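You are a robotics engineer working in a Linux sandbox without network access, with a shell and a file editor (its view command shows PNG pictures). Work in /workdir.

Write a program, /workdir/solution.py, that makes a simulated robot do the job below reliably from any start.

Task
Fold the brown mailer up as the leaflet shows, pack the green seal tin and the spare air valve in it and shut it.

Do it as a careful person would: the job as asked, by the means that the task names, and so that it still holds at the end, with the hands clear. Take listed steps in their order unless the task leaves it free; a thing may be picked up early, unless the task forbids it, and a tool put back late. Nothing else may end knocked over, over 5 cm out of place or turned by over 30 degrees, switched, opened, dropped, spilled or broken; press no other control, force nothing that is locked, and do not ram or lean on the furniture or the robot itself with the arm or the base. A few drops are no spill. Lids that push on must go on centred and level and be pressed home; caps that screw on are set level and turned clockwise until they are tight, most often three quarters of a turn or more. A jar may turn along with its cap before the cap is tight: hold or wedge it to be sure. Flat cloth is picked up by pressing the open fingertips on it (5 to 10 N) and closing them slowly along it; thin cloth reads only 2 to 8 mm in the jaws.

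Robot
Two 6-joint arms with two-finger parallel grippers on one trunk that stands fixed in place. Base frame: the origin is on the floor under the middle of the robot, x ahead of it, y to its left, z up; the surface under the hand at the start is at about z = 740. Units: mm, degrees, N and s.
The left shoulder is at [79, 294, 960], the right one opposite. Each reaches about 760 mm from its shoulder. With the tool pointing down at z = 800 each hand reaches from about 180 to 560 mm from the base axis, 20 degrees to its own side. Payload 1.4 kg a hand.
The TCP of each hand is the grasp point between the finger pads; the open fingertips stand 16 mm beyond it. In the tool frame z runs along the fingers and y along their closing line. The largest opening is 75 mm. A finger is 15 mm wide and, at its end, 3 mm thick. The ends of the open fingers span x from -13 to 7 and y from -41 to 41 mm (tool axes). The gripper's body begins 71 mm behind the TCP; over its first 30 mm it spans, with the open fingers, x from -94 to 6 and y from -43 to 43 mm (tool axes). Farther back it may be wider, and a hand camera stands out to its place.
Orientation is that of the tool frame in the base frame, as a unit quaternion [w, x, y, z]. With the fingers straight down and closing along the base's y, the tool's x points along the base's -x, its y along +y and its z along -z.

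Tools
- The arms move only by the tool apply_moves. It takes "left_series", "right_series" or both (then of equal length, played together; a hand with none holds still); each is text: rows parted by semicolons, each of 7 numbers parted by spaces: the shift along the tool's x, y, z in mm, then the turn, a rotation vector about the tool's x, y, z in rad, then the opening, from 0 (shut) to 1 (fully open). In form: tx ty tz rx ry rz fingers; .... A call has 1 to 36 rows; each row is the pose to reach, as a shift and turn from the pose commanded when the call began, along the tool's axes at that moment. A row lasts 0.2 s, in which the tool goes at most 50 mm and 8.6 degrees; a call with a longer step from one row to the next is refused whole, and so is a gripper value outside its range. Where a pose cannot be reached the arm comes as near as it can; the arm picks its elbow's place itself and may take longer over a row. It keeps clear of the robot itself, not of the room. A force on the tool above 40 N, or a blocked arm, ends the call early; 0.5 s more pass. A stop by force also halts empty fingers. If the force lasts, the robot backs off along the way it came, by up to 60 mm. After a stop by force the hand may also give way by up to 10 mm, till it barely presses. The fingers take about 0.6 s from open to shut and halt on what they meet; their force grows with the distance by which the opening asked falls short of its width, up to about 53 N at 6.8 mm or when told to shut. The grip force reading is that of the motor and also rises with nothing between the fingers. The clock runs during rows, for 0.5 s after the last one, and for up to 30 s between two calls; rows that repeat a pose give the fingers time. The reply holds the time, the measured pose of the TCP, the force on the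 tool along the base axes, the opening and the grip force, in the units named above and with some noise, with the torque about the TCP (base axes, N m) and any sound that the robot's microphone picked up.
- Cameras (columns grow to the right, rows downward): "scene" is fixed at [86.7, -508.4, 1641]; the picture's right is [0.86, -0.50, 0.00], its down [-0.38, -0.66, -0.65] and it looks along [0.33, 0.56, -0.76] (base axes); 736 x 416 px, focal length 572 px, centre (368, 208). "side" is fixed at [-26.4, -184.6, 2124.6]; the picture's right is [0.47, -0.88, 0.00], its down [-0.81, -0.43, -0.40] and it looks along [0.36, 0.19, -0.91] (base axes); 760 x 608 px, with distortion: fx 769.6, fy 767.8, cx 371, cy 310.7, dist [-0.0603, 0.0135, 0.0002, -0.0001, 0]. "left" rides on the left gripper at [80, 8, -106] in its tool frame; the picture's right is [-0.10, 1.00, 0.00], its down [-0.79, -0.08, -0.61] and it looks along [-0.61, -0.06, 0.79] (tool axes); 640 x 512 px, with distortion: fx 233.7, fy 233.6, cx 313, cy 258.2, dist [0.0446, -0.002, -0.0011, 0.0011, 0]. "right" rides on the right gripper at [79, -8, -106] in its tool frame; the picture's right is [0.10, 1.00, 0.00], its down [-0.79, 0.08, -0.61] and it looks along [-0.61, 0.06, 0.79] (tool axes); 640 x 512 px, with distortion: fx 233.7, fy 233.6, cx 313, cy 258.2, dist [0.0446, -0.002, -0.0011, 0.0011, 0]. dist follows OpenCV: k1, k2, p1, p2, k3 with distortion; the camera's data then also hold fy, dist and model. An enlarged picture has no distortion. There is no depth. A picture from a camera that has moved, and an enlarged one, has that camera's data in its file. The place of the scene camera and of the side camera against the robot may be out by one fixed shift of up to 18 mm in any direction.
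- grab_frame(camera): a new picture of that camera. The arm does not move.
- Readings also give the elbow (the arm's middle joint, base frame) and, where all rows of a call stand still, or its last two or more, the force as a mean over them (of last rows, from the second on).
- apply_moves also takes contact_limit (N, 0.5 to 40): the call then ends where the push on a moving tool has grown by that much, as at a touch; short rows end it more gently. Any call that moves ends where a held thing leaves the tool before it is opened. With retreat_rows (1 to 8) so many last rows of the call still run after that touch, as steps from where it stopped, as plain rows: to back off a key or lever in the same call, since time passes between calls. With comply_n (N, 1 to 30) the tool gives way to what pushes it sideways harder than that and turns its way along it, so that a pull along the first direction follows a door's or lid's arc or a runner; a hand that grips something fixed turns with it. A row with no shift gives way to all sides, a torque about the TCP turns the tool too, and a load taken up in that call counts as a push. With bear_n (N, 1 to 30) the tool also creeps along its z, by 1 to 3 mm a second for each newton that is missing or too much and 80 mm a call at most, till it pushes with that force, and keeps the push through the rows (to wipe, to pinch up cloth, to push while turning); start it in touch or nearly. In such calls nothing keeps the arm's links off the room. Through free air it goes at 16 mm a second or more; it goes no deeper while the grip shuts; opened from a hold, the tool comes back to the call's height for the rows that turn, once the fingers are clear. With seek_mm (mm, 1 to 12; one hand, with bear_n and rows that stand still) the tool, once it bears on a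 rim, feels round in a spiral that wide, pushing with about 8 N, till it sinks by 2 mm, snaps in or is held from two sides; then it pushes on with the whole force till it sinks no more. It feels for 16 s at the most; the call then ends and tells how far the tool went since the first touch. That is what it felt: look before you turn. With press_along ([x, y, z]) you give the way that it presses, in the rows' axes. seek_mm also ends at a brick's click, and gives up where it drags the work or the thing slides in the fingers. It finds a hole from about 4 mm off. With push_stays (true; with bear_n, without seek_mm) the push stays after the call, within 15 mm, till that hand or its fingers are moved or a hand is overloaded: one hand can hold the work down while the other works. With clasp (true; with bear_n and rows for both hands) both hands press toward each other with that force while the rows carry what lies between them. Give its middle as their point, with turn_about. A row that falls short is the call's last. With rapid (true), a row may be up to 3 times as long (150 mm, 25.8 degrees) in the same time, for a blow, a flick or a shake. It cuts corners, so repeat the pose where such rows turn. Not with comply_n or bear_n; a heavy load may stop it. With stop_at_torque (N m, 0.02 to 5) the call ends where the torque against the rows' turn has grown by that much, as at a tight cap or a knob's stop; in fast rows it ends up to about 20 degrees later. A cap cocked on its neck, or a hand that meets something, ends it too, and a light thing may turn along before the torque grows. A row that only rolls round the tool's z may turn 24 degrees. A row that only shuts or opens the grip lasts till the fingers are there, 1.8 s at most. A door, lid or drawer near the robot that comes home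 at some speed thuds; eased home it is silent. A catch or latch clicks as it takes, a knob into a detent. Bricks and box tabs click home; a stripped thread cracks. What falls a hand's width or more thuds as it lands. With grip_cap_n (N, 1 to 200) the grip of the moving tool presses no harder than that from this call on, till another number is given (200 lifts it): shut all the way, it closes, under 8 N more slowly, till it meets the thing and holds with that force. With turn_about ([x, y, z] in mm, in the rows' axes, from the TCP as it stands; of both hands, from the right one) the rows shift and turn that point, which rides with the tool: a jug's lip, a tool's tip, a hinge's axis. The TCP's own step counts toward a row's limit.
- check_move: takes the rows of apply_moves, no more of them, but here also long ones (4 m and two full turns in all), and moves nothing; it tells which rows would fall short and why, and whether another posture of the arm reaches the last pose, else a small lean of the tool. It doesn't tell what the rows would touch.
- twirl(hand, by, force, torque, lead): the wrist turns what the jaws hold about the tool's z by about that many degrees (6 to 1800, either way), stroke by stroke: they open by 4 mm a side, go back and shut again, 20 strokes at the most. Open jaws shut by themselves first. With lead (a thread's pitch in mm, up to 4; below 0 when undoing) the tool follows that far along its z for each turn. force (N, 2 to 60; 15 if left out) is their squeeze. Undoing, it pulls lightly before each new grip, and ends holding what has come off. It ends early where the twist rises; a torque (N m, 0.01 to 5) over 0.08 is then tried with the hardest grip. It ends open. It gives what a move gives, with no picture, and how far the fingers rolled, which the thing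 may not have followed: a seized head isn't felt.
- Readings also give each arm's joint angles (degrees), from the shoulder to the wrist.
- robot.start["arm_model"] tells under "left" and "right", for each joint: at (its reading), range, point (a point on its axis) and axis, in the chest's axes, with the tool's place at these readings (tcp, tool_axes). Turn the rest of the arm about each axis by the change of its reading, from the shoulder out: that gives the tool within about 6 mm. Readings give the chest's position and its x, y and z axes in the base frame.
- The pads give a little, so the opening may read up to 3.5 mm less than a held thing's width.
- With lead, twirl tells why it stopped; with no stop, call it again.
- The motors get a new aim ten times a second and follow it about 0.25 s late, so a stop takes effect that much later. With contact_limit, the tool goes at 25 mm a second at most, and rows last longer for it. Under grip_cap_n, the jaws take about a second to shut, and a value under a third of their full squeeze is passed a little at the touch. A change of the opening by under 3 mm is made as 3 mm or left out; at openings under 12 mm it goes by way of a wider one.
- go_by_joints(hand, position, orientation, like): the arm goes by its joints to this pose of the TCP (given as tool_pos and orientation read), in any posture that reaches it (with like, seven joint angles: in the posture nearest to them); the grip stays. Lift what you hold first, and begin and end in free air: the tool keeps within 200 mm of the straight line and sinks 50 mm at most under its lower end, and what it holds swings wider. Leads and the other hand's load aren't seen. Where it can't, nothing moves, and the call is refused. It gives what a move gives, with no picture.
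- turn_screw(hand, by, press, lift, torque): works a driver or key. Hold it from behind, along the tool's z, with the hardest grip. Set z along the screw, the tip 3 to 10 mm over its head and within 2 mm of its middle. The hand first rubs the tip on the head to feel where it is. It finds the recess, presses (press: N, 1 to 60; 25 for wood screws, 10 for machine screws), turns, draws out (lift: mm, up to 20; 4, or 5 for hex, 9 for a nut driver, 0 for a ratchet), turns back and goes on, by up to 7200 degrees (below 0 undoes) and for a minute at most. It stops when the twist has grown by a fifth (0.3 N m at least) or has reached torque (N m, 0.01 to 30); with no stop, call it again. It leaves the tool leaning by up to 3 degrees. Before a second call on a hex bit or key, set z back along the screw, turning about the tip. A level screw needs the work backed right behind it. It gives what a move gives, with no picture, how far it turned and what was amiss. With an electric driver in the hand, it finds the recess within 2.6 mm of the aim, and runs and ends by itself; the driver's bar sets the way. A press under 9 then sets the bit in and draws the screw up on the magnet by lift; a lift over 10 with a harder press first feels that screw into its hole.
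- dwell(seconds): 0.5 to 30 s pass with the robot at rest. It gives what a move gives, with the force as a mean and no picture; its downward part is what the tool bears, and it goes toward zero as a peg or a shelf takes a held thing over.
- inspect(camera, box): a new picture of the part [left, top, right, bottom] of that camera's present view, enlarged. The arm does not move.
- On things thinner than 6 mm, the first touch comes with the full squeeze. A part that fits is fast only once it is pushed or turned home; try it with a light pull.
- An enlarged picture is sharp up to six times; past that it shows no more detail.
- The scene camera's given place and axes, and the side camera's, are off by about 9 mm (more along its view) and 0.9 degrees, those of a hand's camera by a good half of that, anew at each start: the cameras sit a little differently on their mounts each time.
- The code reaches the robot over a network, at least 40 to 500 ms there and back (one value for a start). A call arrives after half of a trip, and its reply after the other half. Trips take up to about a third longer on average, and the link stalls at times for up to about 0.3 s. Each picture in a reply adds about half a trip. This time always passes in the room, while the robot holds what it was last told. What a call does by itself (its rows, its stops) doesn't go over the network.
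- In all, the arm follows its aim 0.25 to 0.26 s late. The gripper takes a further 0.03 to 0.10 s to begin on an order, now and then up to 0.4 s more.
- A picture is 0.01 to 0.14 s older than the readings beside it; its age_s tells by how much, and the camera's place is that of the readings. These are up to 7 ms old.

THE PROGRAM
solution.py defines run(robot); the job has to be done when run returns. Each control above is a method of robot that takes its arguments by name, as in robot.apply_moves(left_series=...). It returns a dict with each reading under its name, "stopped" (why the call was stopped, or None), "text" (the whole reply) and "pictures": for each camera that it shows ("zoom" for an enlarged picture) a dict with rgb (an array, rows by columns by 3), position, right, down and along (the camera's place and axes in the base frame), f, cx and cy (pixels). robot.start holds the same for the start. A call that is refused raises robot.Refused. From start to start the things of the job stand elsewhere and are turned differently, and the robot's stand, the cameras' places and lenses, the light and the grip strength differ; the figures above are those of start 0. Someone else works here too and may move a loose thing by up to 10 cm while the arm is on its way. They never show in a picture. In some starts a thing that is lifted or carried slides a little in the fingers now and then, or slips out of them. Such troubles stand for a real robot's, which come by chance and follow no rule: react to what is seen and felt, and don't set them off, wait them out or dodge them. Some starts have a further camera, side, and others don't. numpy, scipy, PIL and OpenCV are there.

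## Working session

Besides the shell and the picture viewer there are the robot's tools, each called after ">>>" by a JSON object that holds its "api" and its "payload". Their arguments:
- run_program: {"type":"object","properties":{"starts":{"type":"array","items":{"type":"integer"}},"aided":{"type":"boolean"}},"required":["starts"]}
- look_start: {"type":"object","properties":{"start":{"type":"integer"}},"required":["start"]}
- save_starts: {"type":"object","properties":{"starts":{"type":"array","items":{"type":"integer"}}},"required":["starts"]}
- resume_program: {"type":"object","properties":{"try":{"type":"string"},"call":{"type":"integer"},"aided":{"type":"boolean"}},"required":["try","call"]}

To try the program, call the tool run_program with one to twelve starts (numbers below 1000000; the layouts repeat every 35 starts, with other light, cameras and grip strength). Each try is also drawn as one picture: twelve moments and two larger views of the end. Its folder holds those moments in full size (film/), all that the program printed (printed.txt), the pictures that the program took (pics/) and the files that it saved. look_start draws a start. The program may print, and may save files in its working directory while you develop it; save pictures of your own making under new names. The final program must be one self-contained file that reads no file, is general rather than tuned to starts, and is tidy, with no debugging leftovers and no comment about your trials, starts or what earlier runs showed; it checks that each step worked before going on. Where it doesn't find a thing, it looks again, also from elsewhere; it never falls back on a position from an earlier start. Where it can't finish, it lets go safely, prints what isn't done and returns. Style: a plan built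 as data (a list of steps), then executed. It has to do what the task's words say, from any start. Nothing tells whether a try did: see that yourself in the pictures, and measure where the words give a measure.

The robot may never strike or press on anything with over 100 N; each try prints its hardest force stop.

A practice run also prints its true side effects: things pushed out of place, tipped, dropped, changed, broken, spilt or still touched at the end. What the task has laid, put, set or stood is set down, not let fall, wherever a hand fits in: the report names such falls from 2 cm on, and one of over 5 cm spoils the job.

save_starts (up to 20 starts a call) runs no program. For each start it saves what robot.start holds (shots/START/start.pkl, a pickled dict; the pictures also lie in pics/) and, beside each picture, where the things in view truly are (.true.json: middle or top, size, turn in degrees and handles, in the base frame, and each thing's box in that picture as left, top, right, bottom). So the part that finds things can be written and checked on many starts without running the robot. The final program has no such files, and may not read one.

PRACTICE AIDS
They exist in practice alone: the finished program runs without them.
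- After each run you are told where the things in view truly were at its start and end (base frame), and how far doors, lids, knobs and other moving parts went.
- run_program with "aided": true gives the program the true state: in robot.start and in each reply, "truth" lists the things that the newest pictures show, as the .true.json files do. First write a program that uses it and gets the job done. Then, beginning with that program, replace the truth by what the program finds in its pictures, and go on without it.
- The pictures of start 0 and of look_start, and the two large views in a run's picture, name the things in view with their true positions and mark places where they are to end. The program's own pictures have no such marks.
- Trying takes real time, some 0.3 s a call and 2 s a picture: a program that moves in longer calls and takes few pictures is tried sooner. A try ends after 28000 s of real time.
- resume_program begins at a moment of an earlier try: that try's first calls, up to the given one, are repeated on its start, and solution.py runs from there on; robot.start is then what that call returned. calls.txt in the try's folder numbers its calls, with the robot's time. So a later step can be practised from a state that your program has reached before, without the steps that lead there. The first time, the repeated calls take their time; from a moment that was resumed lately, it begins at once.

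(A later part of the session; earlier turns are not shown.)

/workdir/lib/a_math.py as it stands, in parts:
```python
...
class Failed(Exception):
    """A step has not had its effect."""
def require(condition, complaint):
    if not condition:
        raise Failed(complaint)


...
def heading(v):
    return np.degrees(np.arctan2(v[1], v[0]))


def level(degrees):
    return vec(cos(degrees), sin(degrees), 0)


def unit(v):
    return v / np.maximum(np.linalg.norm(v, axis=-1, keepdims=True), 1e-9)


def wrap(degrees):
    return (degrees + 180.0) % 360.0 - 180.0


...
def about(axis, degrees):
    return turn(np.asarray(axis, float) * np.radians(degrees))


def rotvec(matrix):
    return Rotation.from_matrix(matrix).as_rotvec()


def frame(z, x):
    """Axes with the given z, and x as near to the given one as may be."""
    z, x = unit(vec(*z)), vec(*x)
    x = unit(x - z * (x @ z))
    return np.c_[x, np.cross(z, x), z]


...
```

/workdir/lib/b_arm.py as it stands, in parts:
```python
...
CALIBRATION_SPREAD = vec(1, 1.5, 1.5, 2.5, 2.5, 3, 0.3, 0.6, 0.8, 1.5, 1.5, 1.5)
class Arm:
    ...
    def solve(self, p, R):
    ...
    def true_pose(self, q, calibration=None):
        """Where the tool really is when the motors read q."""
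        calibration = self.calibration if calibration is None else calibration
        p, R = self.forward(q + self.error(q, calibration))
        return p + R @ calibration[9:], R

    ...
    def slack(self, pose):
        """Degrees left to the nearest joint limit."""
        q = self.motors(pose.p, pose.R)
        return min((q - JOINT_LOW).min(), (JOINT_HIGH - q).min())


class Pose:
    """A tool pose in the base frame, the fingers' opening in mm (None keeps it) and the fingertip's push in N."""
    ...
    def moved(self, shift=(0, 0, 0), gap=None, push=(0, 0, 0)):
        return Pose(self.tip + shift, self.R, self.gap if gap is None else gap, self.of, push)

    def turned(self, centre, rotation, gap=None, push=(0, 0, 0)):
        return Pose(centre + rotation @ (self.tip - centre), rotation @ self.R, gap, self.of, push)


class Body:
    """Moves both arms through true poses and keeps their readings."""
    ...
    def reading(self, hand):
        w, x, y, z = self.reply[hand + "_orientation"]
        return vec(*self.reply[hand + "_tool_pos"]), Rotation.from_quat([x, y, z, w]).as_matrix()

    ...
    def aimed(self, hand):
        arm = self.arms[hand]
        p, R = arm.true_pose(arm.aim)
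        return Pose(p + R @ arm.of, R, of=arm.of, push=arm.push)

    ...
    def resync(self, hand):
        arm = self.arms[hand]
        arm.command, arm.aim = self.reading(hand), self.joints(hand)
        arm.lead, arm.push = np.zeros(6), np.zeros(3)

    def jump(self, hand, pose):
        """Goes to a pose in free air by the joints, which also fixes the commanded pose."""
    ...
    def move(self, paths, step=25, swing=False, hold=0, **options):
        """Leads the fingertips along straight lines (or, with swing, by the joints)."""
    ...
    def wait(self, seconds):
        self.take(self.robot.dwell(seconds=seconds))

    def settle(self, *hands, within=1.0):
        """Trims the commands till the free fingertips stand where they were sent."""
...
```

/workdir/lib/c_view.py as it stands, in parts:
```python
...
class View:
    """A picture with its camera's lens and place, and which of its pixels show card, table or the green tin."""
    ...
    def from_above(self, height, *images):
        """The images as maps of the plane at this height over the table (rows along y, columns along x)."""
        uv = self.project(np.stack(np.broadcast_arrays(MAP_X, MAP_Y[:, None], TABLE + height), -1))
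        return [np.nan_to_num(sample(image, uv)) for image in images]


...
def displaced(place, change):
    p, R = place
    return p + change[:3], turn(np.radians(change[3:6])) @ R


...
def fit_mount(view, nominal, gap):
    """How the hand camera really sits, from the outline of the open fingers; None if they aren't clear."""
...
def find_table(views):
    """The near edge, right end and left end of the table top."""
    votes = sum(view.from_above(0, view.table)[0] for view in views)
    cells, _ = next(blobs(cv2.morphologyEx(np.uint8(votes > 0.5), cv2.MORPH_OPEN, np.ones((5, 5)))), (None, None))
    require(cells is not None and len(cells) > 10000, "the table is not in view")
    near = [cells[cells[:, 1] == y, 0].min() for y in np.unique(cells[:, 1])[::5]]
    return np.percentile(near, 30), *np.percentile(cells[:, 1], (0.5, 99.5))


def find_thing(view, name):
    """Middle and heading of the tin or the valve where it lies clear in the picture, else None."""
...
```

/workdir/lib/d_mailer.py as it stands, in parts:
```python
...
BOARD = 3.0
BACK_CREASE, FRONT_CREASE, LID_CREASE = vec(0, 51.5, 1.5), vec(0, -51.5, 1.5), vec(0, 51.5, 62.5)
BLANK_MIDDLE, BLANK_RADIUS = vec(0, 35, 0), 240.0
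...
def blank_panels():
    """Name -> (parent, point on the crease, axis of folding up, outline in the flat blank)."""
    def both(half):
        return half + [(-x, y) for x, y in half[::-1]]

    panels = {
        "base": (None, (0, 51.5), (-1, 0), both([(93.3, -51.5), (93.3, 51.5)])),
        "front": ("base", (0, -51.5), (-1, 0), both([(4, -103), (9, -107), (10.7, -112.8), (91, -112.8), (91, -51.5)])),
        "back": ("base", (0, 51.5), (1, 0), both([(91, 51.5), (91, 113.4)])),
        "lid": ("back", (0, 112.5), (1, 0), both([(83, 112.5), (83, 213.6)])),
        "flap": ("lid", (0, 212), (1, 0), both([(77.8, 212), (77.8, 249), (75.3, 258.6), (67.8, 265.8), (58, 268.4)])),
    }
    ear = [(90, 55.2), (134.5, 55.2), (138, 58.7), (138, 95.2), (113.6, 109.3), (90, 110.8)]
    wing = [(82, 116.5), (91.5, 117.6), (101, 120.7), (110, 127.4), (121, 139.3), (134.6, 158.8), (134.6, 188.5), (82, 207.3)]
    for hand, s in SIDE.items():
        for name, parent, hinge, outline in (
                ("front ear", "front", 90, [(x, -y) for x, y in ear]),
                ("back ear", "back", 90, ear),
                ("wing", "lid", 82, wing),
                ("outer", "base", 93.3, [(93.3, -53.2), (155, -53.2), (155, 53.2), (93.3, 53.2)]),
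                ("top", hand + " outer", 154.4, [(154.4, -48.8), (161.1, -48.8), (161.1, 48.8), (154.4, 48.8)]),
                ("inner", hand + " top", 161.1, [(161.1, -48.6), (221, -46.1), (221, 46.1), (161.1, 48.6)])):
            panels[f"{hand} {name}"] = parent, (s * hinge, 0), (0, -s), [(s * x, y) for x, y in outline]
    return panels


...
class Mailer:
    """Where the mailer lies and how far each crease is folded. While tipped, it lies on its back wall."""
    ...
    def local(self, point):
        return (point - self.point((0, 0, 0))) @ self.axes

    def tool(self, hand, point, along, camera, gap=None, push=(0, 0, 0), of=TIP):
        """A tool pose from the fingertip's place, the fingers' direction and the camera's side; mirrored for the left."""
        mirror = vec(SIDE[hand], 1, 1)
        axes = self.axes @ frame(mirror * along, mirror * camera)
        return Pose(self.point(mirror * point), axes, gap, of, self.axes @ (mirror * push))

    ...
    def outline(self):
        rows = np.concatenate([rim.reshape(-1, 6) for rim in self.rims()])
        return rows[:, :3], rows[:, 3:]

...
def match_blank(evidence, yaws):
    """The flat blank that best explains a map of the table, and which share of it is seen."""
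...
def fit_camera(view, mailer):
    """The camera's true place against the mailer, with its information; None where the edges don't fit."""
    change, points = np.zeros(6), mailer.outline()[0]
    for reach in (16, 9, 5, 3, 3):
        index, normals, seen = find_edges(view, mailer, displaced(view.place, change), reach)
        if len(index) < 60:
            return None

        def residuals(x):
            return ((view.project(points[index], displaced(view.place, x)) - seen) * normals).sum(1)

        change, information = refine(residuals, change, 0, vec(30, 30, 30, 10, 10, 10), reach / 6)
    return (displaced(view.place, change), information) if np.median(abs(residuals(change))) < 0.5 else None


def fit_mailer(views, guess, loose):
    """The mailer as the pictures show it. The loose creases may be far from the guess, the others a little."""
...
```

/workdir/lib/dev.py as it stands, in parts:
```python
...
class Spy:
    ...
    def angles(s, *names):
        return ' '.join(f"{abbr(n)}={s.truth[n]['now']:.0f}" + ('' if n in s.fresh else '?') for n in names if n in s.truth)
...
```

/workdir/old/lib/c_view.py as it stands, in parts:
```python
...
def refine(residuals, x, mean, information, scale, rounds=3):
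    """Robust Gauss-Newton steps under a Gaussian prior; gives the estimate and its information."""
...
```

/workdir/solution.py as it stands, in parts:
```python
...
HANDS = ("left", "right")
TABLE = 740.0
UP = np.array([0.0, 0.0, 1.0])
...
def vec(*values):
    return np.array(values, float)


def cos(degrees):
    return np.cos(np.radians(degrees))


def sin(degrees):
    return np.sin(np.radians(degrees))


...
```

```bash
cd /workdir; sed -i 's/for reach in (16, 9, 5, 3, 3):/for reach in (22, 13, 7, 4, 3):/' lib/d_mailer.py
cat > lib/e_eyes.py <<'EOF'
# ---------------------------------------------------------------- the hands' cameras

class Eyes:
    """Takes pictures with the hands' cameras and calibrates the arms on the flat blank."""

    def __init__(self, body):
        self.body = body
        self.nominal = {}
        self.sightings = []

    def grab(self, camera):
        return View(self.body.robot.grab_frame(camera=camera)["pictures"][camera])

    def look(self, hand):
        """A picture whose camera stands where the calibration puts it, with the motor angles."""
        view, arm = self.grab(hand), self.body.arms[hand]
        place, axes = view.place
        if hand not in self.nominal:
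            p, R = self.body.reading(hand)
            self.nominal[hand] = R.T @ (place - p), R.T @ axes
        R = axes @ self.nominal[hand][1].T
        view.q = arm.solve(place - R @ self.nominal[hand][0], R)
        view.place = self.camera(hand, view.q)
        return view

    def camera(self, hand, q, calibration=None):
        arm = self.body.arms[hand]
        p, R = arm.true_pose(q, calibration)
        offset, axes = displaced(self.nominal[hand], arm.mount)
        return p + R @ offset, R @ axes

    def find_mount(self, hand, view):
        mount = fit_mount(view, self.nominal[hand], self.body.gap(hand))
        if mount is not None:
            self.body.arms[hand].mount = mount
            view.place = self.camera(hand, view.q)
        return mount is not None

    def sight_blank(self, hand, view, blank):
        """Adds one picture of the flat blank to the calibration, and corrects the blank's place."""
        evidence, = view.from_above(BOARD, 1.0 * view.card - view.table)
        apparent, share = match_blank(evidence, blank.place[2] + np.arange(-14, 15, 2))
        fit = fit_camera(view, apparent) if share > 0.2 else None
        if fit is not None:
            (p, R), information = fit
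            spread = np.linalg.inv(information) + np.diag(vec(0.5, 0.5, 0.5, 0.15, 0.15, 0.15) ** 2)
            weight = np.linalg.cholesky(np.linalg.inv(spread)).T
            self.sightings.append((hand, view.q, apparent.local(p), apparent.axes.T @ R, weight))
            self.calibrate(blank)

    def misses(self, x):
        """For each sighting, how far these calibrations and this place of the blank miss it, in its own spreads."""
        count, rows = len(CALIBRATION_SPREAD), []
        blank = Mailer(x[2 * count:])
        for hand, q, place, axes, weight in self.sightings:
            p, R = self.camera(hand, q, x[count * HANDS.index(hand):][:count])
            rows.append(weight @ np.r_[p - blank.point(place), np.degrees(rotvec(R @ (blank.axes @ axes).T))])
        return np.array(rows)

    def calibrate(self, blank):
        left, right = (self.body.arms[hand] for hand in HANDS)
        x = np.r_[left.calibration, right.calibration, blank.place]
        spread = 3 * np.r_[CALIBRATION_SPREAD, CALIBRATION_SPREAD, 50, 50, 20]
        x, _ = refine(lambda y: self.misses(y).ravel() / 3, x, np.r_[0 * x[:-3], blank.place], spread, 1.0)
        left.calibration, right.calibration, blank.place = np.split(x, [len(CALIBRATION_SPREAD), len(x) - 3])
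        self.miss = np.sqrt((self.misses(x) ** 2).mean(1))


EOF
cat > lib/f_poses.py <<'EOF'
# ---------------------------------------------------------------- poses of the hands
# Those that take a hand are written for the right one and mirrored for the left.

X_AXIS = vec(1, 0, 0)


def pointing(point, camera, lean, gap=None, push=(0, 0, 0)):
    """Fingers down, leaning toward the camera, which stands at this heading from them."""
    side = level(camera)
    return Pose(point, frame(-side * sin(lean) - UP * cos(lean), side), gap, push=push)


def lookout(hand, x, y, gap=75):
    """Open fingers that point at this place on the table from the hand's own side."""
    s = SIDE[hand]
    return Pose(vec(x - 95, y - 170 * s, TABLE + 150), frame((0.35, 0.55 * s, -0.75), (-0.5, -0.8 * s, 0)), gap)


def calibration_tour(hand, x, y):
    s = -SIDE[hand]
    for ahead, aside, height, yaw, inward, forward in (
            (0, 20, 110, 0, 0, 0), (0, 40, 50, -45, 0, 0), (-20, 40, 50, 0, 35, 0), (0, 20, 50, 90, 30, 0),
            (0, 40, 50, 60, 0, 0), (20, 40, 50, 0, -5, 35), (-60, 70, 50, 20, -15, -5), (-30, 90, 60, -10, 50, 10)):
        axes = about(X_AXIS, -s * inward) @ about((0, 1, 0), -forward) @ about(UP, -s * yaw) @ np.diag([-1.0, 1, -1])
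        yield Pose(vec(np.clip(x, 350, 410) + ahead, s * (aside + max(s * y, -20)), TABLE + height), axes, 75)


def slider(hand, point, press=0):
    """A shut fingertip that slides the blank."""
    return Pose(point, frame((0.3, 0.4 * SIDE[hand], -1), (-1, -0.2 * SIDE[hand], 0)), 0, push=(0, 0, -press))


def back_pin(m, height, press=0, y=92, lean=52):
    """A shut fingertip that pins the back wall to the table."""
    return m.tool(RIGHT, (15, y, height), (-0.25, -sin(lean), -cos(lean)), X_AXIS, 0, (0, -press / 8, -press), vec(-1, 3, 16))


def lifter(m, y, height, pitch=-3, inward=0, press=0, lean=0):
    """A shut fingertip at the blank's front edge."""
    along = (-sin(lean), sin(pitch) * cos(lean), -cos(pitch) * cos(lean))
    return m.tool(RIGHT, (25, y, height), along, X_AXIS, 0, (0, inward, -press), vec(-1, -3, 16))


def lifter_on_arc(m, angle, radius=164.3, pitch=-3, radial=0, along=0, lean=0, floor=-2):
    """The same fingertip on its way round the back crease."""
    return lifter(m, BACK_CREASE[1] - radius * cos(angle), floor + radius * sin(angle), pitch,
                  radial * cos(angle) + along * sin(angle), radial * sin(angle) - along * cos(angle), lean)


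def front_grip(m, hand, angle, gap=None, press=0, up=33, x=20, lean=44, tipped=0):
    """Jaws on the front wall, which stands at this angle to the table."""
    rise = vec(0, -cos(angle), sin(angle))
    foot = BACK_CREASE + vec(x, -103 * cos(tipped), 103 * sin(tipped))
    return m.tool(hand, foot + up * rise, -rise * cos(lean) - X_AXIS * sin(lean), X_AXIS, gap, (0, 0, -press))


def leaning(m, hand, point, outward, forward, camera, gap=0, push=(0, 0, 0)):
    along = (-np.tan(np.radians(outward)), np.tan(np.radians(forward)), -1)
    return m.tool(hand, point, along, level(camera), gap, push)


def ear_pusher(m, hand, end, angle, forward, camera, radius, height, force=0):
    """A shut fingertip behind the front (end -1) or back (end 1) ear, folded so far."""
    point = (90 + radius * cos(angle) + 8 * sin(angle), end * (51.5 - radius * sin(angle) + 8 * cos(angle)), height)
    return leaning(m, hand, point, 48, forward, camera, push=force * vec(-sin(angle), -end * cos(angle), 0))


def straddle(m, hand, x, height, outward=0, gap=0, push=(0, 0, 0), forward=30, y=-16):
    """Jaws across a side wall, placed by the inner fingertip."""
    pose = leaning(m, hand, (x, y, height), outward, forward, -90, gap, push)
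    across = pose.R[:, 1] * np.sign(pose.R[:, 1] @ m.axes[:, 0] * SIDE[hand])
    return pose.moved(across * gap / 2, push=pose.push)


def side_raiser(m, hand, angle, outward, gap, force=1.5):
    """The inner fingertip under the side flap, raised so far."""
    x, height = 93.3 + 92 * cos(angle) + 4 * sin(angle), 1.5 + 92 * sin(angle) - 4 * cos(angle)
    return straddle(m, hand, x, height, outward, gap, force * vec(-sin(angle), 0, cos(angle)))


def side_roller(m, hand, angle, outward, gap, force=3):
    """The inner fingertip on the inner wall, rolled so far over the outer one."""
    centre = vec(np.interp(angle, (0, 180), (93.3, 86.6)), np.interp(angle, (0, 90, 180), (63, 66, 63)))
    x, height = centre + 33 * vec(-sin(angle), cos(angle)) + 2.5 * vec(cos(angle), sin(angle))
    return straddle(m, hand, x, height, outward, gap, -force * vec(cos(angle), 0, sin(angle)))


def side_grip(m, hand, height, gap=0, press=0, forward=32, y=-16):
    """Jaws centred on a standing side wall."""
    return straddle(m, hand, 90 - gap / 2, height, 0, gap, (0, 0, -press), forward, y)


def rails(m, hand, y, height, gap, press=0, x=97):
    """The fingers' slanted sides on the top edges of both ears; pressed down, they erect front and back."""
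    return m.tool(hand, (x, y, height), (-sin(56), 0, -cos(56)), UP, gap, (0, 0, -press), vec(-23, 0, -5))


def lid_grip(m, hand, flap, up, x, lean, gap=None, press=0):
    """Jaws on the tuck flap, folded so far, over the upright lid; below the crease they hold the lid too."""
    rise = vec(0, -sin(flap), cos(flap))
    return m.tool(hand, LID_CREASE + vec(x, 0, 99.5) + up * rise, -rise * cos(lean) - X_AXIS * sin(lean), X_AXIS, gap, (0, 0, -press))


def wing_pusher(m, hand, angle, radius=32, behind=7, up=62, force=0):
    """A shut fingertip behind a wing of the upright lid, folded so far."""
    point = LID_CREASE + vec(82 + radius * cos(angle) + behind * sin(angle), behind * cos(angle) - radius * sin(angle), up)
    return m.tool(hand, point, (-sin(58), 0, -cos(58)), (0, -0.3, 1), 0, force * vec(-sin(angle), -cos(angle), 0))


def roof_grip(m, hand, lid, flap, gap=None, above=0, press=0):
    """Upright jaws over the flap's crease, the front fingertip on the flap and the other on the lid."""
    tip = LID_CREASE + 99.5 * vec(0, -sin(lid), cos(lid)) + 38 * vec(0, -sin(lid + flap), cos(lid + flap))
    tip = tip + (2 + above) * vec(0, cos(lid + flap), sin(lid + flap))
    if gap is None:
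        gap = ((LID_CREASE - tip) @ vec(0, cos(lid), sin(lid)) + BOARD / 2) / cos(lid)
    return m.tool(hand, tip + vec(5, gap / 2, 0), (-sin(32), 0, -cos(32)), X_AXIS, gap, (0, 0, -press), vec(6, 0, 16))


EOF
cat > lib/g_job.py <<'EOF'
# ---------------------------------------------------------------- the steps
# Each starts with free hands or with the hold that the step before has left, and raises Failed if its check fails.

CARRIER = {TIN: LEFT, VALVE: RIGHT}
GRIP_WIDTH = {TIN: (47, 56), VALVE: (19, 36)}
PACKING_LEAN = 26
FULL_GRIP = 200


class Job:
    def __init__(self, robot):
        self.body = Body(robot)
        self.eyes = Eyes(self.body)
        self.move = self.body.move
        self.mailer = self.holder = None
        self.edge = self.work_x = None
        self.seen = {}

    # ---- looking

    def watch(self, *hands):
        """Brings these hands to where they overlook the mailer."""
        x, y, _ = self.mailer.place
        self.move({hand: lookout(hand, np.clip(x, 400, 480), np.clip(y, -130, 60)) for hand in hands}, step=40, swing=True)

    def locate(self, *loose):
        """Corrects the mailer's place and creases from both hands' pictures."""
        self.follow()
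        fitted = fit_mailer([self.eyes.look(hand) for hand in HANDS], self.mailer, loose)
        require(fitted.misfit < 0.12, "the mailer does not look as it should")
        self.mailer.place, self.mailer.angles = fitted.place, fitted.angles
        if self.holder:
            self.attach(self.holder[0])

    def find_blank(self):
        """Finds the flat blank wherever it lies, first from the lookouts, then with the scene camera too."""
        self.watch(*HANDS)
        views = [self.eyes.look(hand) for hand in HANDS]
        for more in ([], ["scene"]):
            maps = [view.from_above(BOARD, 1.0 * view.card - view.table)[0] for view in views + [*map(self.eyes.grab, more)]]
            blank, share = match_blank(sum(maps), np.arange(0, 360, 4))
            if share > 0.9:
                self.mailer.place = blank.place
                return self.locate()
        raise Failed("the blank is not in view")

    def survey(self):
        """Finds table and blank, and calibrates both arms and their cameras on the blank."""
        body, eyes = self.body, self.eyes
        eyes.sightings = []
        for hand in HANDS:
            body.arms[hand].calibration = np.zeros(len(CALIBRATION_SPREAD))
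            body.jump(hand, pointing(vec(320, -220 * SIDE[hand], TABLE + 200), 180, 5))
        self.move({hand: body.aimed(hand).moved(gap=75) for hand in HANDS}, hold=2)
        views = [eyes.look(hand) for hand in HANDS] + [eyes.grab("scene")]
        self.edge = find_table(views)
        self.work_x = max(430, self.edge + 110)
        evidence = sum(view.from_above(BOARD, 1.0 * view.card - view.table)[0] for view in views)
        self.mailer, share = match_blank(evidence, np.arange(0, 360, 4))
        require(share > 0.6, "the blank is not in view")
        self.watch(*HANDS)
        for hand in HANDS:
            mounted = False
            for pose in calibration_tour(hand, *self.mailer.place[:2]):
                self.move({hand: pose}, step=40, swing=True, hold=1)
                view = eyes.look(hand)
                mounted = mounted or eyes.find_mount(hand, view)
                eyes.sight_blank(hand, view, self.mailer)
            self.watch(hand)
        for hand in HANDS:
            view = eyes.look(hand)
            eyes.sight_blank(hand, view, self.mailer)
            misses = [miss for miss, sighting in zip(eyes.miss, eyes.sightings) if sighting[0] == hand]
            require(len(misses) >= 6 and np.sort(misses)[-2] < 3, "the pictures of the blank disagree")
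            views.append(view)
        for name in CARRIER:
            found = [each for each in (find_thing(view, name) for view in views) if each]
            self.seen[name] = min(found, key=lambda each: each[0])[1] if found else None

    # ---- holding the mailer

    def attach(self, hand):
        pose = self.body.pose(hand)
        self.holder = hand, self.mailer.local(pose.tip), self.mailer.axes.T @ pose.R

    def follow(self):
        """Takes the mailer's place from the hand that holds it."""
        if self.holder:
            (hand, tip, axes), m = self.holder, self.mailer
            pose = self.body.pose(hand)
            m.place[2] = wrap(heading(pose.R[:, 1]) - heading(axes[:, 1]))
            m.place[:2] = (pose.tip - m.axes @ tip)[:2]

    def carry(self, y, yaw=-90, lift=20):
        """Sets the held mailer down where the next step can reach it, and leans on it a little."""
        self.follow()
        (hand, tip, axes), start = self.holder, self.mailer.place
        way = vec(self.work_x - start[0], y - start[1], wrap(yaw - start[2]))

        def at(part, height, press=0):
            m = Mailer(start + part * way)
            return Pose(m.point(tip) + height * UP, m.axes @ axes, push=(0, 0, -press))

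        self.move({hand: [at(part, lift) for part in (0, 0.25, 0.5, 0.75, 1)] + [at(1, 7), at(1, 0, 9)]}, step=20)
        require(self.body.gap(hand) > 1, "the mailer has slipped")
        self.locate()

    def hold_front(self, hand):
        if self.holder and self.holder[0] == hand:
            return
        self.release_front()
        m = self.mailer
        self.watch(*HANDS)
        self.locate("front", "back")
        angle = min(m.angles["front"], 90)
        self.move({hand: front_grip(m, hand, angle, 50, up=100)}, step=35, swing=True)
        self.move({hand: front_grip(m, hand, angle, 50)}, step=15)
        self.body.settle(hand)
        self.move({hand: front_grip(m, hand, angle, 0)}, hold=2, grip_cap_n=FULL_GRIP)
        require(1 < self.body.gap(hand) < 5, "the front wall is not in the jaws")
        self.move({hand: front_grip(m, hand, 90, press=9)}, step=10)
        m.angles["front"] = 90
        self.attach(hand)
        self.locate()

    def release_front(self, angle=80):
        if self.holder:
            self.follow()
            (hand, _, _), m, self.holder = self.holder, self.mailer, None
            lean = about(m.axes[:, 0], 90 - angle)
            pose = self.body.pose(hand).turned(m.point(FRONT_CREASE), lean)
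            m.angles["front"] = angle
            self.move({hand: pose}, step=10)
            self.move({hand: pose.moved(gap=36)}, hold=1)
            self.move({hand: pose.moved(lean @ UP * 65)}, step=25)

    def hold_side(self, hand, near=False):
        """Takes hold of a locked side wall."""
        if self.holder and self.holder[0] == hand:
            return
        m = self.mailer
        if not near:
            self.watch(*HANDS)
            self.locate()
            self.move({hand: side_grip(m, hand, 100, 30, y=-56)}, step=30, swing=True)
        self.move({hand: side_grip(m, hand, 36, 30)}, step=12, grip_cap_n=FULL_GRIP)
        self.body.settle(hand)
        self.move({hand: side_grip(m, hand, 36)}, hold=3, grip_cap_n=25)
        require(5 < self.body.gap(hand) < 14, "the side wall is not in the jaws")
        self.move({hand: side_grip(m, hand, 36, press=6)}, step=5)
        self.attach(hand)

    def release_side(self, hand):
        self.follow()
        self.holder, pose = None, self.body.pose(hand)
        self.move({hand: [pose, pose.moved(gap=30)]}, step=10, hold=2, grip_cap_n=FULL_GRIP)
        self.move({hand: pose.moved(self.mailer.axes @ (0, -42, 75))}, step=20)

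    def let_go(self):
        """Opens both hands and draws them back along their fingers."""
        self.holder = None
        for hand in HANDS:
            self.body.resync(hand)
            pose = self.body.pose(hand)
            if pose.tip[2] < TABLE + 230:
                self.move({hand: pose.moved(gap=min(75, self.body.gap(hand) + 20))}, hold=2, grip_cap_n=FULL_GRIP)
                self.move({hand: pose.moved(25 * UP - 55 * pose.R[:, 2])}, step=15)

    # ---- the loose things

    def reachable(self, hand, *poses):
        camera = vec(96, 0, -138)
        return min(min(self.body.arms[hand].slack(pose), (pose.at(camera)[0] - 165) / 4) for pose in poses)

    def find(self, name):
        """Looks for a thing from above: where it was last seen, then all over the table."""
        hand = CARRIER[name]
        spots = [(self.edge + x, -SIDE[hand] * y) for y in (330, 480, 150) for x in (130, 330)]
        for spot in ([] if self.seen[name] is None else [self.seen[name]]) + spots:
            for _ in range(3):
                toward = heading(self.body.arms[hand].shoulder[:2] - spot)
                poses = [pointing(vec(*spot, TABLE + 110) + level(toward) * (2 * lean - 30), toward, lean, 75) for lean in range(0, 60, 5)]
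                pose = max(poses, key=lambda each: min(self.reachable(hand, each), 8))
                self.move({hand: pose}, step=40, swing=True)
                found = find_thing(self.eyes.look(hand), name)
                if not found:
                    break
                close, spot = np.linalg.norm(found[1] - spot) < 50, found[1]
                if close:
                    self.seen[name] = spot
                    return found[1:]
        raise Failed(f"the {name} is not in view")

    def best_grasp(self, name, centre, yaw, leans):
        """The camera's heading and the lean with which the thing can be taken; None if it is out of reach."""
        def merit(grasp):
            poses = (pointing(vec(*centre, TABLE + height), *grasp) for height in (9, 70))
            return min(self.reachable(CARRIER[name], *poses), 15) - abs(grasp[1] - PACKING_LEAN) / 20 - cos(grasp[0])

        cameras = np.arange(90, 271, 15) if name == TIN else (yaw, yaw + 180)
        grasp = max(((camera, lean) for camera in cameras for lean in leans), key=merit)
        return grasp if merit(grasp) > 3 else None

    def pull_nearer(self, name, centre):
        hand = CARRIER[name]
        toward = heading(self.body.arms[hand].shoulder[:2] - centre)
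        goal = centre + 150 * unit(vec(self.work_x, -420 * SIDE[hand]) - centre)

        def at(place, height, press=0):
            return pointing(vec(*place, TABLE + height), toward, 48, 0, (0, 0, -press))

        self.move({hand: at(centre, 60)}, step=30, swing=True)
        self.body.settle(hand)
        self.move({hand: [at(centre, 24), at(centre, 22, 5), at(goal, 22, 5), at(goal, 24), at(goal, 90)]}, step=10)
        self.seen[name] = goal

    def pick(self, name, leans):
        """Takes a thing off the table; gives the lean of the grasp."""
        hand = CARRIER[name]
        for _ in range(5):
            centre, yaw = self.find(name)
            grasp = self.best_grasp(name, centre, yaw, leans)
            if grasp is None:
                self.pull_nearer(name, centre)
                continue

            def at(height, gap=None):
                return pointing(vec(*centre, TABLE + height) + 6 * level(grasp[0]), *grasp, gap)

            self.move({hand: at(60, 75)}, step=30, swing=True, grip_cap_n=FULL_GRIP)
            self.body.settle(hand)
            found = find_thing(self.eyes.look(hand), name)
            if found and np.linalg.norm(found[1] - centre) < 15 and (name == TIN or abs(sin(found[2] - yaw)) < 0.25):
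                centre = found[1]
                self.move({hand: at(28)}, step=15)
                self.body.settle(hand)
                self.move({hand: at(8)}, step=8)
                self.move({hand: at(8, 0)}, hold=3, grip_cap_n=25)
                self.require_held(name)
                self.move({hand: at(40)}, step=15)
                return grasp[1]
        raise Failed(f"the {name} can't be taken")

    def require_held(self, name):
        low, high = GRIP_WIDTH[name]
        require(low < self.body.gap(CARRIER[name]) < high, f"the {name} is not in the jaws")

    def set_down(self, name, pose):
        """Lowers the held thing from a little above this pose till it stands, and opens."""
        hand = CARRIER[name]
        self.require_held(name)
        self.move({hand: [pose.moved(3 * UP), pose.moved(push=(0, 0, -1.5))]}, step=8, hold=1)
        self.move({hand: pose.moved(gap=self.body.gap(hand) + 9)}, hold=2, grip_cap_n=FULL_GRIP)

    def in_the_way(self, place):
        """Whether the blank would meet a thing here while it is slid, turned and folded."""
        m, goal = self.mailer, vec(self.work_x, -70)
        rim, way = m.outline()[0][:, :2], goal - m.point(BLANK_MIDDLE)[:2]
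        swept = min(np.linalg.norm(rim + part * way - place, axis=1).min() for part in np.linspace(0, 1, 8))
        return swept < 60 or np.linalg.norm(place - goal) < BLANK_RADIUS + 70 or (-385 < place[1] < 250 and place[0] < goal[0] + 200)

    def clear(self, name):
        """Puts a thing aside, unless it lies out of the way and within reach."""
        hand = CARRIER[name]
        centre, yaw = self.find(name)
        if self.in_the_way(centre) or self.best_grasp(name, centre, yaw, [PACKING_LEAN]) is None:
            spots = [vec(max(self.edge + 90, 390), -SIDE[hand] * y) for y in range(300, 500, 30)]
            spot = next((each for each in spots if not self.in_the_way(each) and not self.in_the_way(0.92 * each)), spots[-1])
            lean = self.pick(name, range(6, 50, 10))
            pose = pointing(vec(*spot, TABLE + 8) + 6 * level(180), 180, lean)
            self.move({hand: pose.moved(32 * UP)}, step=20)
            self.set_down(name, pose)
            self.move({hand: pose.moved(70 * UP)}, step=20)
            self.seen[name] = spot
            require(not self.in_the_way(self.find(name)[0]), f"the {name} is still in the way")
        self.watch(hand)

    def pack(self, name, x):
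        hand, m = CARRIER[name], self.mailer
        self.watch(*HANDS)
        self.locate()
        self.pick(name, [PACKING_LEAN])

        def at(y, height):
            return m.tool(hand, (x, y, height), (0, sin(PACKING_LEAN), -cos(PACKING_LEAN)), (0, -1, 0))

        self.move({hand: at(-30, 40).moved(m.axes @ (SIDE[hand] * 150, 0, 0))}, step=20)
        self.move({hand: [at(-30, 90).moved(m.axes @ (SIDE[hand] * 130, 0, 0)), at(-30, 92)]}, step=20)
        self.require_held(name)
        self.locate()
        self.move({hand: at(-12, 88)}, step=10)
        self.body.settle(hand)
        self.set_down(name, at(-11, 11))
        self.move({hand: [at(-12, 50), at(-45, 120)]}, step=15)

    # ---- folding

    def turn_blank(self):
        """Slides the blank to the middle of the table's front, its lid to the right."""
        m = self.mailer
        for _ in range(14):
            self.find_blank()
            middle = m.point(BLANK_MIDDLE)
            shift, rest = vec(self.work_x, -70, TABLE) - middle, wrap(180 - m.place[2])
            if np.linalg.norm(shift) < 22 and abs(rest) < 7:
                return
            angle = np.clip(rest, -56, 56) if np.linalg.norm(shift) < 60 else 0

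            def at(part, height, press=0):
                return {hand: slider(hand, middle + part * shift + height * UP
                                     + 85 * level((part - 0.5) * angle - 90 * SIDE[hand]), press) for hand in HANDS}

            self.move(at(0, 40), step=35, swing=True)
            stroke = [at(0, 10), *(at(part, 4, 6) for part in np.linspace(0, 1, 5)), at(1, 6), at(1, 40)]
            self.move({hand: [poses[hand] for poses in stroke] for hand in HANDS}, step=10)
        raise Failed("the blank does not follow the fingers")

    def raise_back(self):
        """Pins the back wall and turns the rest of the blank up about its crease."""
        m, body = self.mailer, self.body
        m.tipped = True
        self.watch(*HANDS)
        self.locate("back")
        self.move({LEFT: lifter(m, -119, 60 + 165 * sin(m.angles["back"])), RIGHT: back_pin(m, 50)}, step=40, swing=True)
        self.move({RIGHT: [back_pin(m, 14), back_pin(m, 3, 4)]}, step=6)
        self.move({RIGHT: back_pin(m, 3, 16)}, step=3)
        for _ in range(10):
            self.locate("back")
            if m.angles["back"] < 2.5:
                self.pry_front_edge()
            elif self.scoop_front_edge():
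                break
        else:
            raise Failed("the blank's front edge does not come up")

        def sweep(angle, force=3):
            return lifter_on_arc(m, angle, np.interp(angle, (90, 135), (85, 66)),
                                 np.interp(angle, (60, 90, 135), (52, 35, 8)), along=force, lean=15)

        self.move({LEFT: [lifter_on_arc(m, 45, 105, 55, along=2, lean=15), lifter_on_arc(m, 65, 88, 52, along=2, lean=15)]}, step=12)
        self.move({LEFT: [sweep(angle) for angle in np.linspace(90, 133, 4)]}, step=15)
        body.wait(10)
        self.move({LEFT: [sweep(angle, 0) for angle in np.linspace(130, 70, 4)] + [lifter(m, -100, 120, 20)]}, step=20)
        self.move({LEFT: lifter(m, -180, 150, 10), RIGHT: [back_pin(m, 25), back_pin(m, 130, y=150, lean=25)]}, step=25)
        m.angles["back"] = 82
        self.watch(*HANDS)
        self.locate("back")
        require(m.angles["back"] > 55, "the base does not stay up")

    def pry_front_edge(self):
        """Lifts the front edge by the fingertip's friction, so that it stays a little off the table."""
        m = self.mailer
        self.move({LEFT: [lifter(m, -119, 10), lifter(m, -119, -2, press=2)]}, step=6)
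        floor = m.local(self.body.pose(LEFT).tip)[2]
        self.move({LEFT: [lifter(m, -113, floor - 2, inward=3, press=4), lifter(m, -113, floor - 3, inward=8, press=6)]}, step=3)
        self.move({LEFT: lifter_on_arc(m, 2, radial=8, floor=floor)}, step=3)
        self.move({LEFT: [lifter_on_arc(m, angle, pitch=pitch, radial=force, floor=floor)
                          for angle, pitch, force in ((10, 3, 8), (20, 14, 7.5), (32, 26, 7))]}, step=6)
        self.move({LEFT: [lifter_on_arc(m, 16, pitch=10, radial=4, floor=floor), lifter_on_arc(m, 12, 182, floor=floor)]}, step=12)
        self.floor = floor

    def scoop_front_edge(self):
        m, floor = self.mailer, self.floor
        self.move({LEFT: [lifter(m, -121, 8), lifter(m, -119, floor + 1.5)]}, step=8)
        self.move({LEFT: [lifter(m, -110, floor + 1.5, 0, 4), lifter_on_arc(m, 6, 163, 10, 4, floor=floor),
                          lifter_on_arc(m, 14, 156, 30, 3, floor=floor)]}, step=5)
        self.move({LEFT: lifter_on_arc(m, 28, 135, 48, along=2, lean=10, floor=floor)}, step=12)
        m.angles["back"] = 25
        self.locate("back")
        if m.angles["back"] < 18:
            self.move({LEFT: lifter_on_arc(m, 20, 190, 10)}, step=15)
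        return m.angles["back"] >= 18

    def raise_front(self):
        """Takes the front wall, brings the base down under it and creases it."""
        m, hand = self.mailer, RIGHT
        self.watch(*HANDS)
        self.locate("back")

        def grip(angle, tipped=0, **more):
            return front_grip(m, hand, angle, x=42, lean=24, tipped=tipped, **more)

        tipped = m.angles["back"]
        self.move({hand: grip(tipped, tipped, gap=50, up=100)}, step=25, swing=True)
        self.move({hand: grip(tipped, tipped, gap=50)}, step=20)
        self.body.settle(hand)
        self.move({hand: grip(tipped, tipped, gap=0)}, hold=3, grip_cap_n=FULL_GRIP)
        require(1 < self.body.gap(hand) < 5, "the front wall is not in the jaws")
        self.move({hand: [grip(90 - 4 * part, tipped * part) for part in np.linspace(1, 0, 7)[1:]]}, step=15)
        m.tipped = False
        self.move({hand: [grip(angle, press=4) for angle in (100, 112, 124, 138)]}, step=10)
        self.body.wait(8)
        self.move({hand: [grip(angle, press=2) for angle in (120, 100)] + [grip(90, press=6)]}, step=15)
        m.angles.update(front=90, back=60)
        self.locate("back")
        self.attach(hand)
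        self.carry(-70, lift=30)

    def fold_ears(self, hand, y):
        m = self.mailer
        self.hold_front(OTHER[hand])
        if abs(m.place[1] - y) > 20:
            self.carry(y)

        def front(angle, radius=37, height=36, force=0):
            return ear_pusher(m, hand, -1, angle, np.interp(angle, (0, 90), (12, 0)), 0, radius, height, force)

        def back_from_behind(angle):
            forward = np.interp(angle, (0, 60), (10, 25))
            return ear_pusher(m, hand, 1, angle, forward, -95, 22 + 6 * sin(angle), 22 + 10 * sin(angle), 3.5)

        def back(angle, radius=31, force=0):
            return ear_pusher(m, hand, 1, angle, np.interp(angle, (20, 90), (38, 21)), 9, radius, 28, force)

        self.move({hand: front(-25, height=90)}, step=35, swing=True)
        self.move({hand: [front(-25)] + [front(angle, force=2) for angle in range(0, 141, 20)]}, step=12)
        self.body.wait(4)
        self.move({hand: [front(120), front(90), front(55), front(55, 70, 70)]}, step=20)
        m.angles[hand + " front ear"] = 80
        self.follow()
        self.move({hand: [leaning(m, hand, (x, y, 22), 48, 10, -90) for x, y in ((185, 20), (170, 92), (112, 92))]}, step=20)
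        self.move({hand: [back_from_behind(angle) for angle in range(0, 91, 18)]}, step=12)
        self.follow()
        self.move({hand: [leaning(m, hand, (165, 15, 40), 48, 30, -95), leaning(m, hand, (150, 48, 30), 48, 38, 5)]
                   + [back(angle, force=2.5) for angle in range(25, 146, 20)]}, step=12)
        self.body.wait(3)
        self.move({hand: [back(120, 37), back(90, 37), leaning(m, hand, (150, 10, 60), 48, 25, 10)]}, step=20)
        m.angles.update({hand + " back ear": 80, "back": 72})
        self.watch(hand)
        self.locate("back", hand + " front ear", hand + " back ear")
        require(min(m.angles[hand + " front ear"], m.angles[hand + " back ear"]) > 55, "an ear stands out")

    def raise_side(self, hand, tilt):
        """Lifts the box off the table to get under the side flap, raises it and lays the inner wall level."""
        m, other = self.mailer, OTHER[hand]
        self.follow()
        held = self.body.aimed(other)
        self.move({hand: straddle(m, hand, 250, 70, 52), other: held.moved(45 * UP)}, step=30, swing=True)
        self.move({hand: [straddle(m, hand, 240, 14, 52), straddle(m, hand, 183, 13, 52)]}, step=12)
        leaned = held.turned(m.point(FRONT_CREASE), about(m.axes[:, 0], tilt), push=held.push)
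        self.move({hand: side_raiser(m, hand, 15, 52, 0, 1), other: leaned}, step=8)
        self.move({hand: [side_raiser(m, hand, *row) for row in ((30, 52, 0), (50, 52, 10), (70, 50, 25), (88, 48, 40))]}, step=10)
        self.move({other: held}, step=3)
        self.follow()
        self.move({hand: [side_roller(m, hand, *row) for row in ((20, 46, 40), (45, 42, 42), (70, 32, 44), (95, 24, 44))]}, step=7)
        m.angles.update({hand + " outer": 88, hand + " top": 82, hand + " inner": 12, hand + " front ear": 89, hand + " back ear": 89})
        self.locate(hand + " inner")
        require(m.angles[hand + " outer"] > 70, "the side wall is not up")

    def roll_side(self, hand):
        """Rolls the inner wall down, squeezes it against the outer one and strokes it down till its tab clicks."""
        m, clicks = self.mailer, self.body.clicks

        def grip(height, gap=0, press=0):
            return side_grip(m, hand, height, gap, press, 26, -6)

        self.move({hand: [side_roller(m, hand, 112, 20, 42), side_roller(m, hand, 135, 14, 35, 2)]}, step=5)
        self.move({hand: [side_roller(m, hand, 160, 6, 22, 1), grip(28, 22)]}, step=3.5)
        for _ in range(3):
            self.move({hand: grip(28)}, step=3, hold=3, grip_cap_n=FULL_GRIP)
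            self.move({hand: grip(28)}, step=3, hold=3, grip_cap_n=12)
            for height, press in ((26, 10), (24, 18)):
                if self.body.clicks == clicks:
                    self.move({hand: grip(height, press=press)}, step=2, hold=1)
            if self.body.clicks > clicks:
                self.move({hand: grip(30, 30)}, step=5, hold=2, grip_cap_n=FULL_GRIP)
                m.angles.update({hand + " outer": 90, hand + " top": 87, hand + " inner": 93, "front": 88, "back": 90})
                return
            self.move({hand: grip(28, 20)}, step=3, hold=2, grip_cap_n=FULL_GRIP)
        raise Failed("the side wall's tab has not clicked")

    def lock_first_side(self, hand):
        m, other = self.mailer, OTHER[hand]
        self.hold_front(other)
        self.raise_side(hand, 10)
        self.release_front(88)
        self.move({other: rails(m, other, 0, 100, 75, x=120)}, step=30, swing=True)
        self.locate("back")
        self.move({other: rails(m, other, 0, 70, 75)}, step=10)
        self.body.settle(other)
        for row in ((0, 62, 75, 6), (-2, 60, 60, 10), (1, 57, 45, 12), (4, 53, 28, 15)):
            self.move({other: rails(m, other, *row)}, step=2, hold=1)
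        m.angles.update(front=85, back=90)
        self.locate("back")
        self.roll_side(hand)
        self.hold_side(hand, near=True)
        self.move({other: [rails(m, other, 4, 53, 28), rails(m, other, -4, 66, 28, x=112), rails(m, other, -20, 100, 28, x=160)]}, step=10)
        self.watch(other)
        self.locate()

    def lock_second_side(self, hand):
        other = OTHER[hand]
        self.hold_side(other)
        self.carry(-125)
        self.raise_side(hand, 0)
        self.roll_side(hand)
        self.move({hand: self.body.aimed(hand).moved(self.mailer.axes @ (0, -42, 75))}, step=20)
        self.watch(hand)
        self.locate()
        self.carry(-45)
        self.release_side(other)

    def hold_lid(self, hand):
        """Pinches lid and flap together at their crease, and leans on the box through them."""
        m = self.mailer
        self.watch(*HANDS)
        self.locate("lid")
        self.move({hand: lid_grip(m, hand, 0, 50, 100, 45, 36)}, step=30, swing=True)
        self.move({hand: lid_grip(m, hand, 0, -8, 55, 35, 36)}, step=15)
        self.body.settle(hand)
        self.move({hand: lid_grip(m, hand, 0, -8, 55, 35, 0)}, hold=3, grip_cap_n=FULL_GRIP)
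        require(1 < self.body.gap(hand) < 5, "the lid is not in the jaws")
        self.move({hand: lid_grip(m, hand, 0, -8, 55, 35, press=7)}, step=5)
        self.attach(hand)

    def fold_wing(self, hand):
        m, other = self.mailer, OTHER[hand]
        self.hold_lid(other)
        self.move({hand: wing_pusher(m, hand, 0, 90, 20)}, step=30, swing=True)
        self.follow()
        self.move({hand: wing_pusher(m, hand, 0, behind=20)}, step=15)
        self.move({hand: [wing_pusher(m, hand, angle, force=3) for angle in range(0, 161, 20)]}, step=10)
        self.body.wait(5)
        self.move({hand: [wing_pusher(m, hand, angle) for angle in (130, 100, 70)] + [wing_pusher(m, hand, 50, 80)]}, step=15)
        self.follow()
        self.holder = None
        self.move({other: lid_grip(m, other, 0, -8, 55, 35)}, step=5)
        self.move({other: lid_grip(m, other, 0, -8, 55, 35, 30)}, hold=2)
        self.move({other: [lid_grip(m, other, 0, 50, 100, 45), lid_grip(m, other, 0, 40, 170, 45)]}, step=25)
        m.angles[hand + " wing"] = 90
        self.watch(*HANDS)
        self.locate(hand + " wing")
        require(m.angles[hand + " wing"] > 84, "the wing springs back too far")

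    def fold_flap(self, hand):
        m = self.mailer
        self.watch(*HANDS)
        self.locate("lid", "flap")

        def grip(angle, gap=None, press=0, up=24, x=30):
            return lid_grip(m, hand, angle, up, x, 30, gap, press)

        start = max(m.angles["flap"], 0)
        self.move({hand: grip(start, 36, up=65, x=70)}, step=30, swing=True)
        self.move({hand: grip(start, 36)}, step=15)
        self.body.settle(hand)
        self.move({hand: grip(start, 0)}, hold=3, grip_cap_n=FULL_GRIP)
        require(1 < self.body.gap(hand) < 5, "the flap is not in the jaws")
        self.move({hand: [grip(angle, press=8) for angle in np.linspace(start, 80, 5)]}, step=10)
        self.body.wait(3)
        self.move({hand: [grip(65, press=4), grip(50, press=2)]}, step=10)
        self.move({hand: grip(50, 24)}, hold=2)
        self.move({hand: grip(50, up=80, x=62)}, step=20)
        m.angles["flap"] = 46
        self.watch(hand)
        self.locate("lid", "flap")
        require(m.angles["flap"] > 30, "the flap springs back too far")

    def tuck_flap(self, hand):
        """Wedges lid and flap in the jaws, and swings them down till the flap is behind the front wall."""
        m, body = self.mailer, self.body
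        self.watch(*HANDS)
        self.locate("lid", "flap")
        lid, flap = m.angles["lid"], m.angles["flap"]
        self.move({hand: roof_grip(m, hand, lid, flap, 44, above=25)}, step=25, swing=True)
        self.move({hand: roof_grip(m, hand, lid, flap, 44, above=4)}, step=10)
        body.settle(hand)
        self.move({hand: [roof_grip(m, hand, max(lid, row[0]), *row[1:], press=4)
                          for row in ((2, 68, 46), (4, 88, 48), (8, 105, 44), (14, 120))]}, step=6)
        self.move({hand: body.aimed(hand).moved(gap=body.gap(hand) - 4, push=(0, 0, -4))}, hold=2)
        m.angles.update(lid=26, flap=120)
        self.locate("lid", "flap")
        pose, hinge = body.pose(hand), m.point(LID_CREASE)
        self.move({hand: [pose.turned(hinge, about(m.axes[:, 0], angle - m.angles["lid"]), push=(0, 0, -3))
                          for angle in np.linspace(m.angles["lid"], 72, 7)[1:]]}, step=6)
        self.move({hand: body.pose(hand).moved(gap=60)}, hold=2)
        self.move({hand: body.aimed(hand).moved(55 * UP)}, step=15)
        m.angles.update(lid=72, flap=102)
        self.watch(hand)
        self.locate("lid", "flap")
        require(m.angles["lid"] > 60 and m.angles["flap"] > 90, "the flap is not behind the front wall")

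    def press_lid(self, hand):
        m = self.mailer
        self.watch(*HANDS)
        self.locate("lid")

        def at(height, press=0):
            return m.tool(hand, (0, -25, height), (-0.4, 0.2, -1), (1, -1, 0), 0, (0, 0, -press))

        self.move({hand: at(125)}, step=25, swing=True)
        self.move({hand: [at(68, 2), at(64, 5)]}, step=6, hold=2)
        self.move({hand: at(130)}, step=15)
        m.angles.update(lid=90, flap=89)
        self.watch(hand)
        self.body.wait(3)
        self.locate("lid")
        require(m.angles["lid"] > 86, "the lid does not stay shut")


EOF
cat > lib/h_plan.py <<'EOF'
# ---------------------------------------------------------------- the plan

@dataclass
class Step:
    name: str
    action: object
    arguments: tuple = ()
    tries: int = 3


PLAN = [
    Step("find the blank and calibrate", Job.survey),
    Step("make room: the valve", Job.clear, (VALVE,), 5),
    Step("make room: the tin", Job.clear, (TIN,), 5),
    Step("turn the blank", Job.turn_blank),
    Step("raise the back wall", Job.raise_back),
    Step("raise the front wall", Job.raise_front),
    Step("fold the left ears in", Job.fold_ears, (LEFT, -70)),
    Step("fold the right ears in", Job.fold_ears, (RIGHT, -35)),
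    Step("raise and lock the right side", Job.lock_first_side, (RIGHT,)),
    Step("raise and lock the left side", Job.lock_second_side, (LEFT,)),
    Step("pack the valve", Job.pack, (VALVE, 33), 5),
    Step("pack the tin", Job.pack, (TIN, 25), 5),
    Step("fold the right wing", Job.fold_wing, (RIGHT,)),
    Step("fold the left wing", Job.fold_wing, (LEFT,)),
    Step("fold the tuck flap", Job.fold_flap, (RIGHT,)),
    Step("tuck the flap in", Job.tuck_flap, (RIGHT,)),
    Step("press the lid home", Job.press_lid, (RIGHT,)),
]


def carry_out(step, job, refusal):
    for _ in range(step.tries):
        try:
            step.action(job, *step.arguments)
            return True
        except (Failed, refusal) as trouble:
            print(f"{step.name}: {trouble}")
        try:
            job.let_go()
        except (Failed, refusal) as trouble:
            print(f"letting go: {trouble}")
    return False


def run(robot):
    job = Job(robot)
    for number, step in enumerate(PLAN):
        if not carry_out(step, job, robot.Refused):
            print("Not done:", "; ".join(rest.name for rest in PLAN[number:]))
            return
    print("The mailer is folded, packed and shut.")
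EOF
python3 - <<'EOF'
s=open('/workdir/lib/c_view.py').read()
s=s.replace('"""The near edge, right end and left end of the table top."""','"""How far ahead the near edge of the table lies."""').replace("return np.percentile(near, 30), *np.percentile(cells[:, 1], (0.5, 99.5))","return np.percentile(near, 30)")
open('/workdir/lib/c_view.py','w').write(s)
EOF
```

```text
(no output)
```

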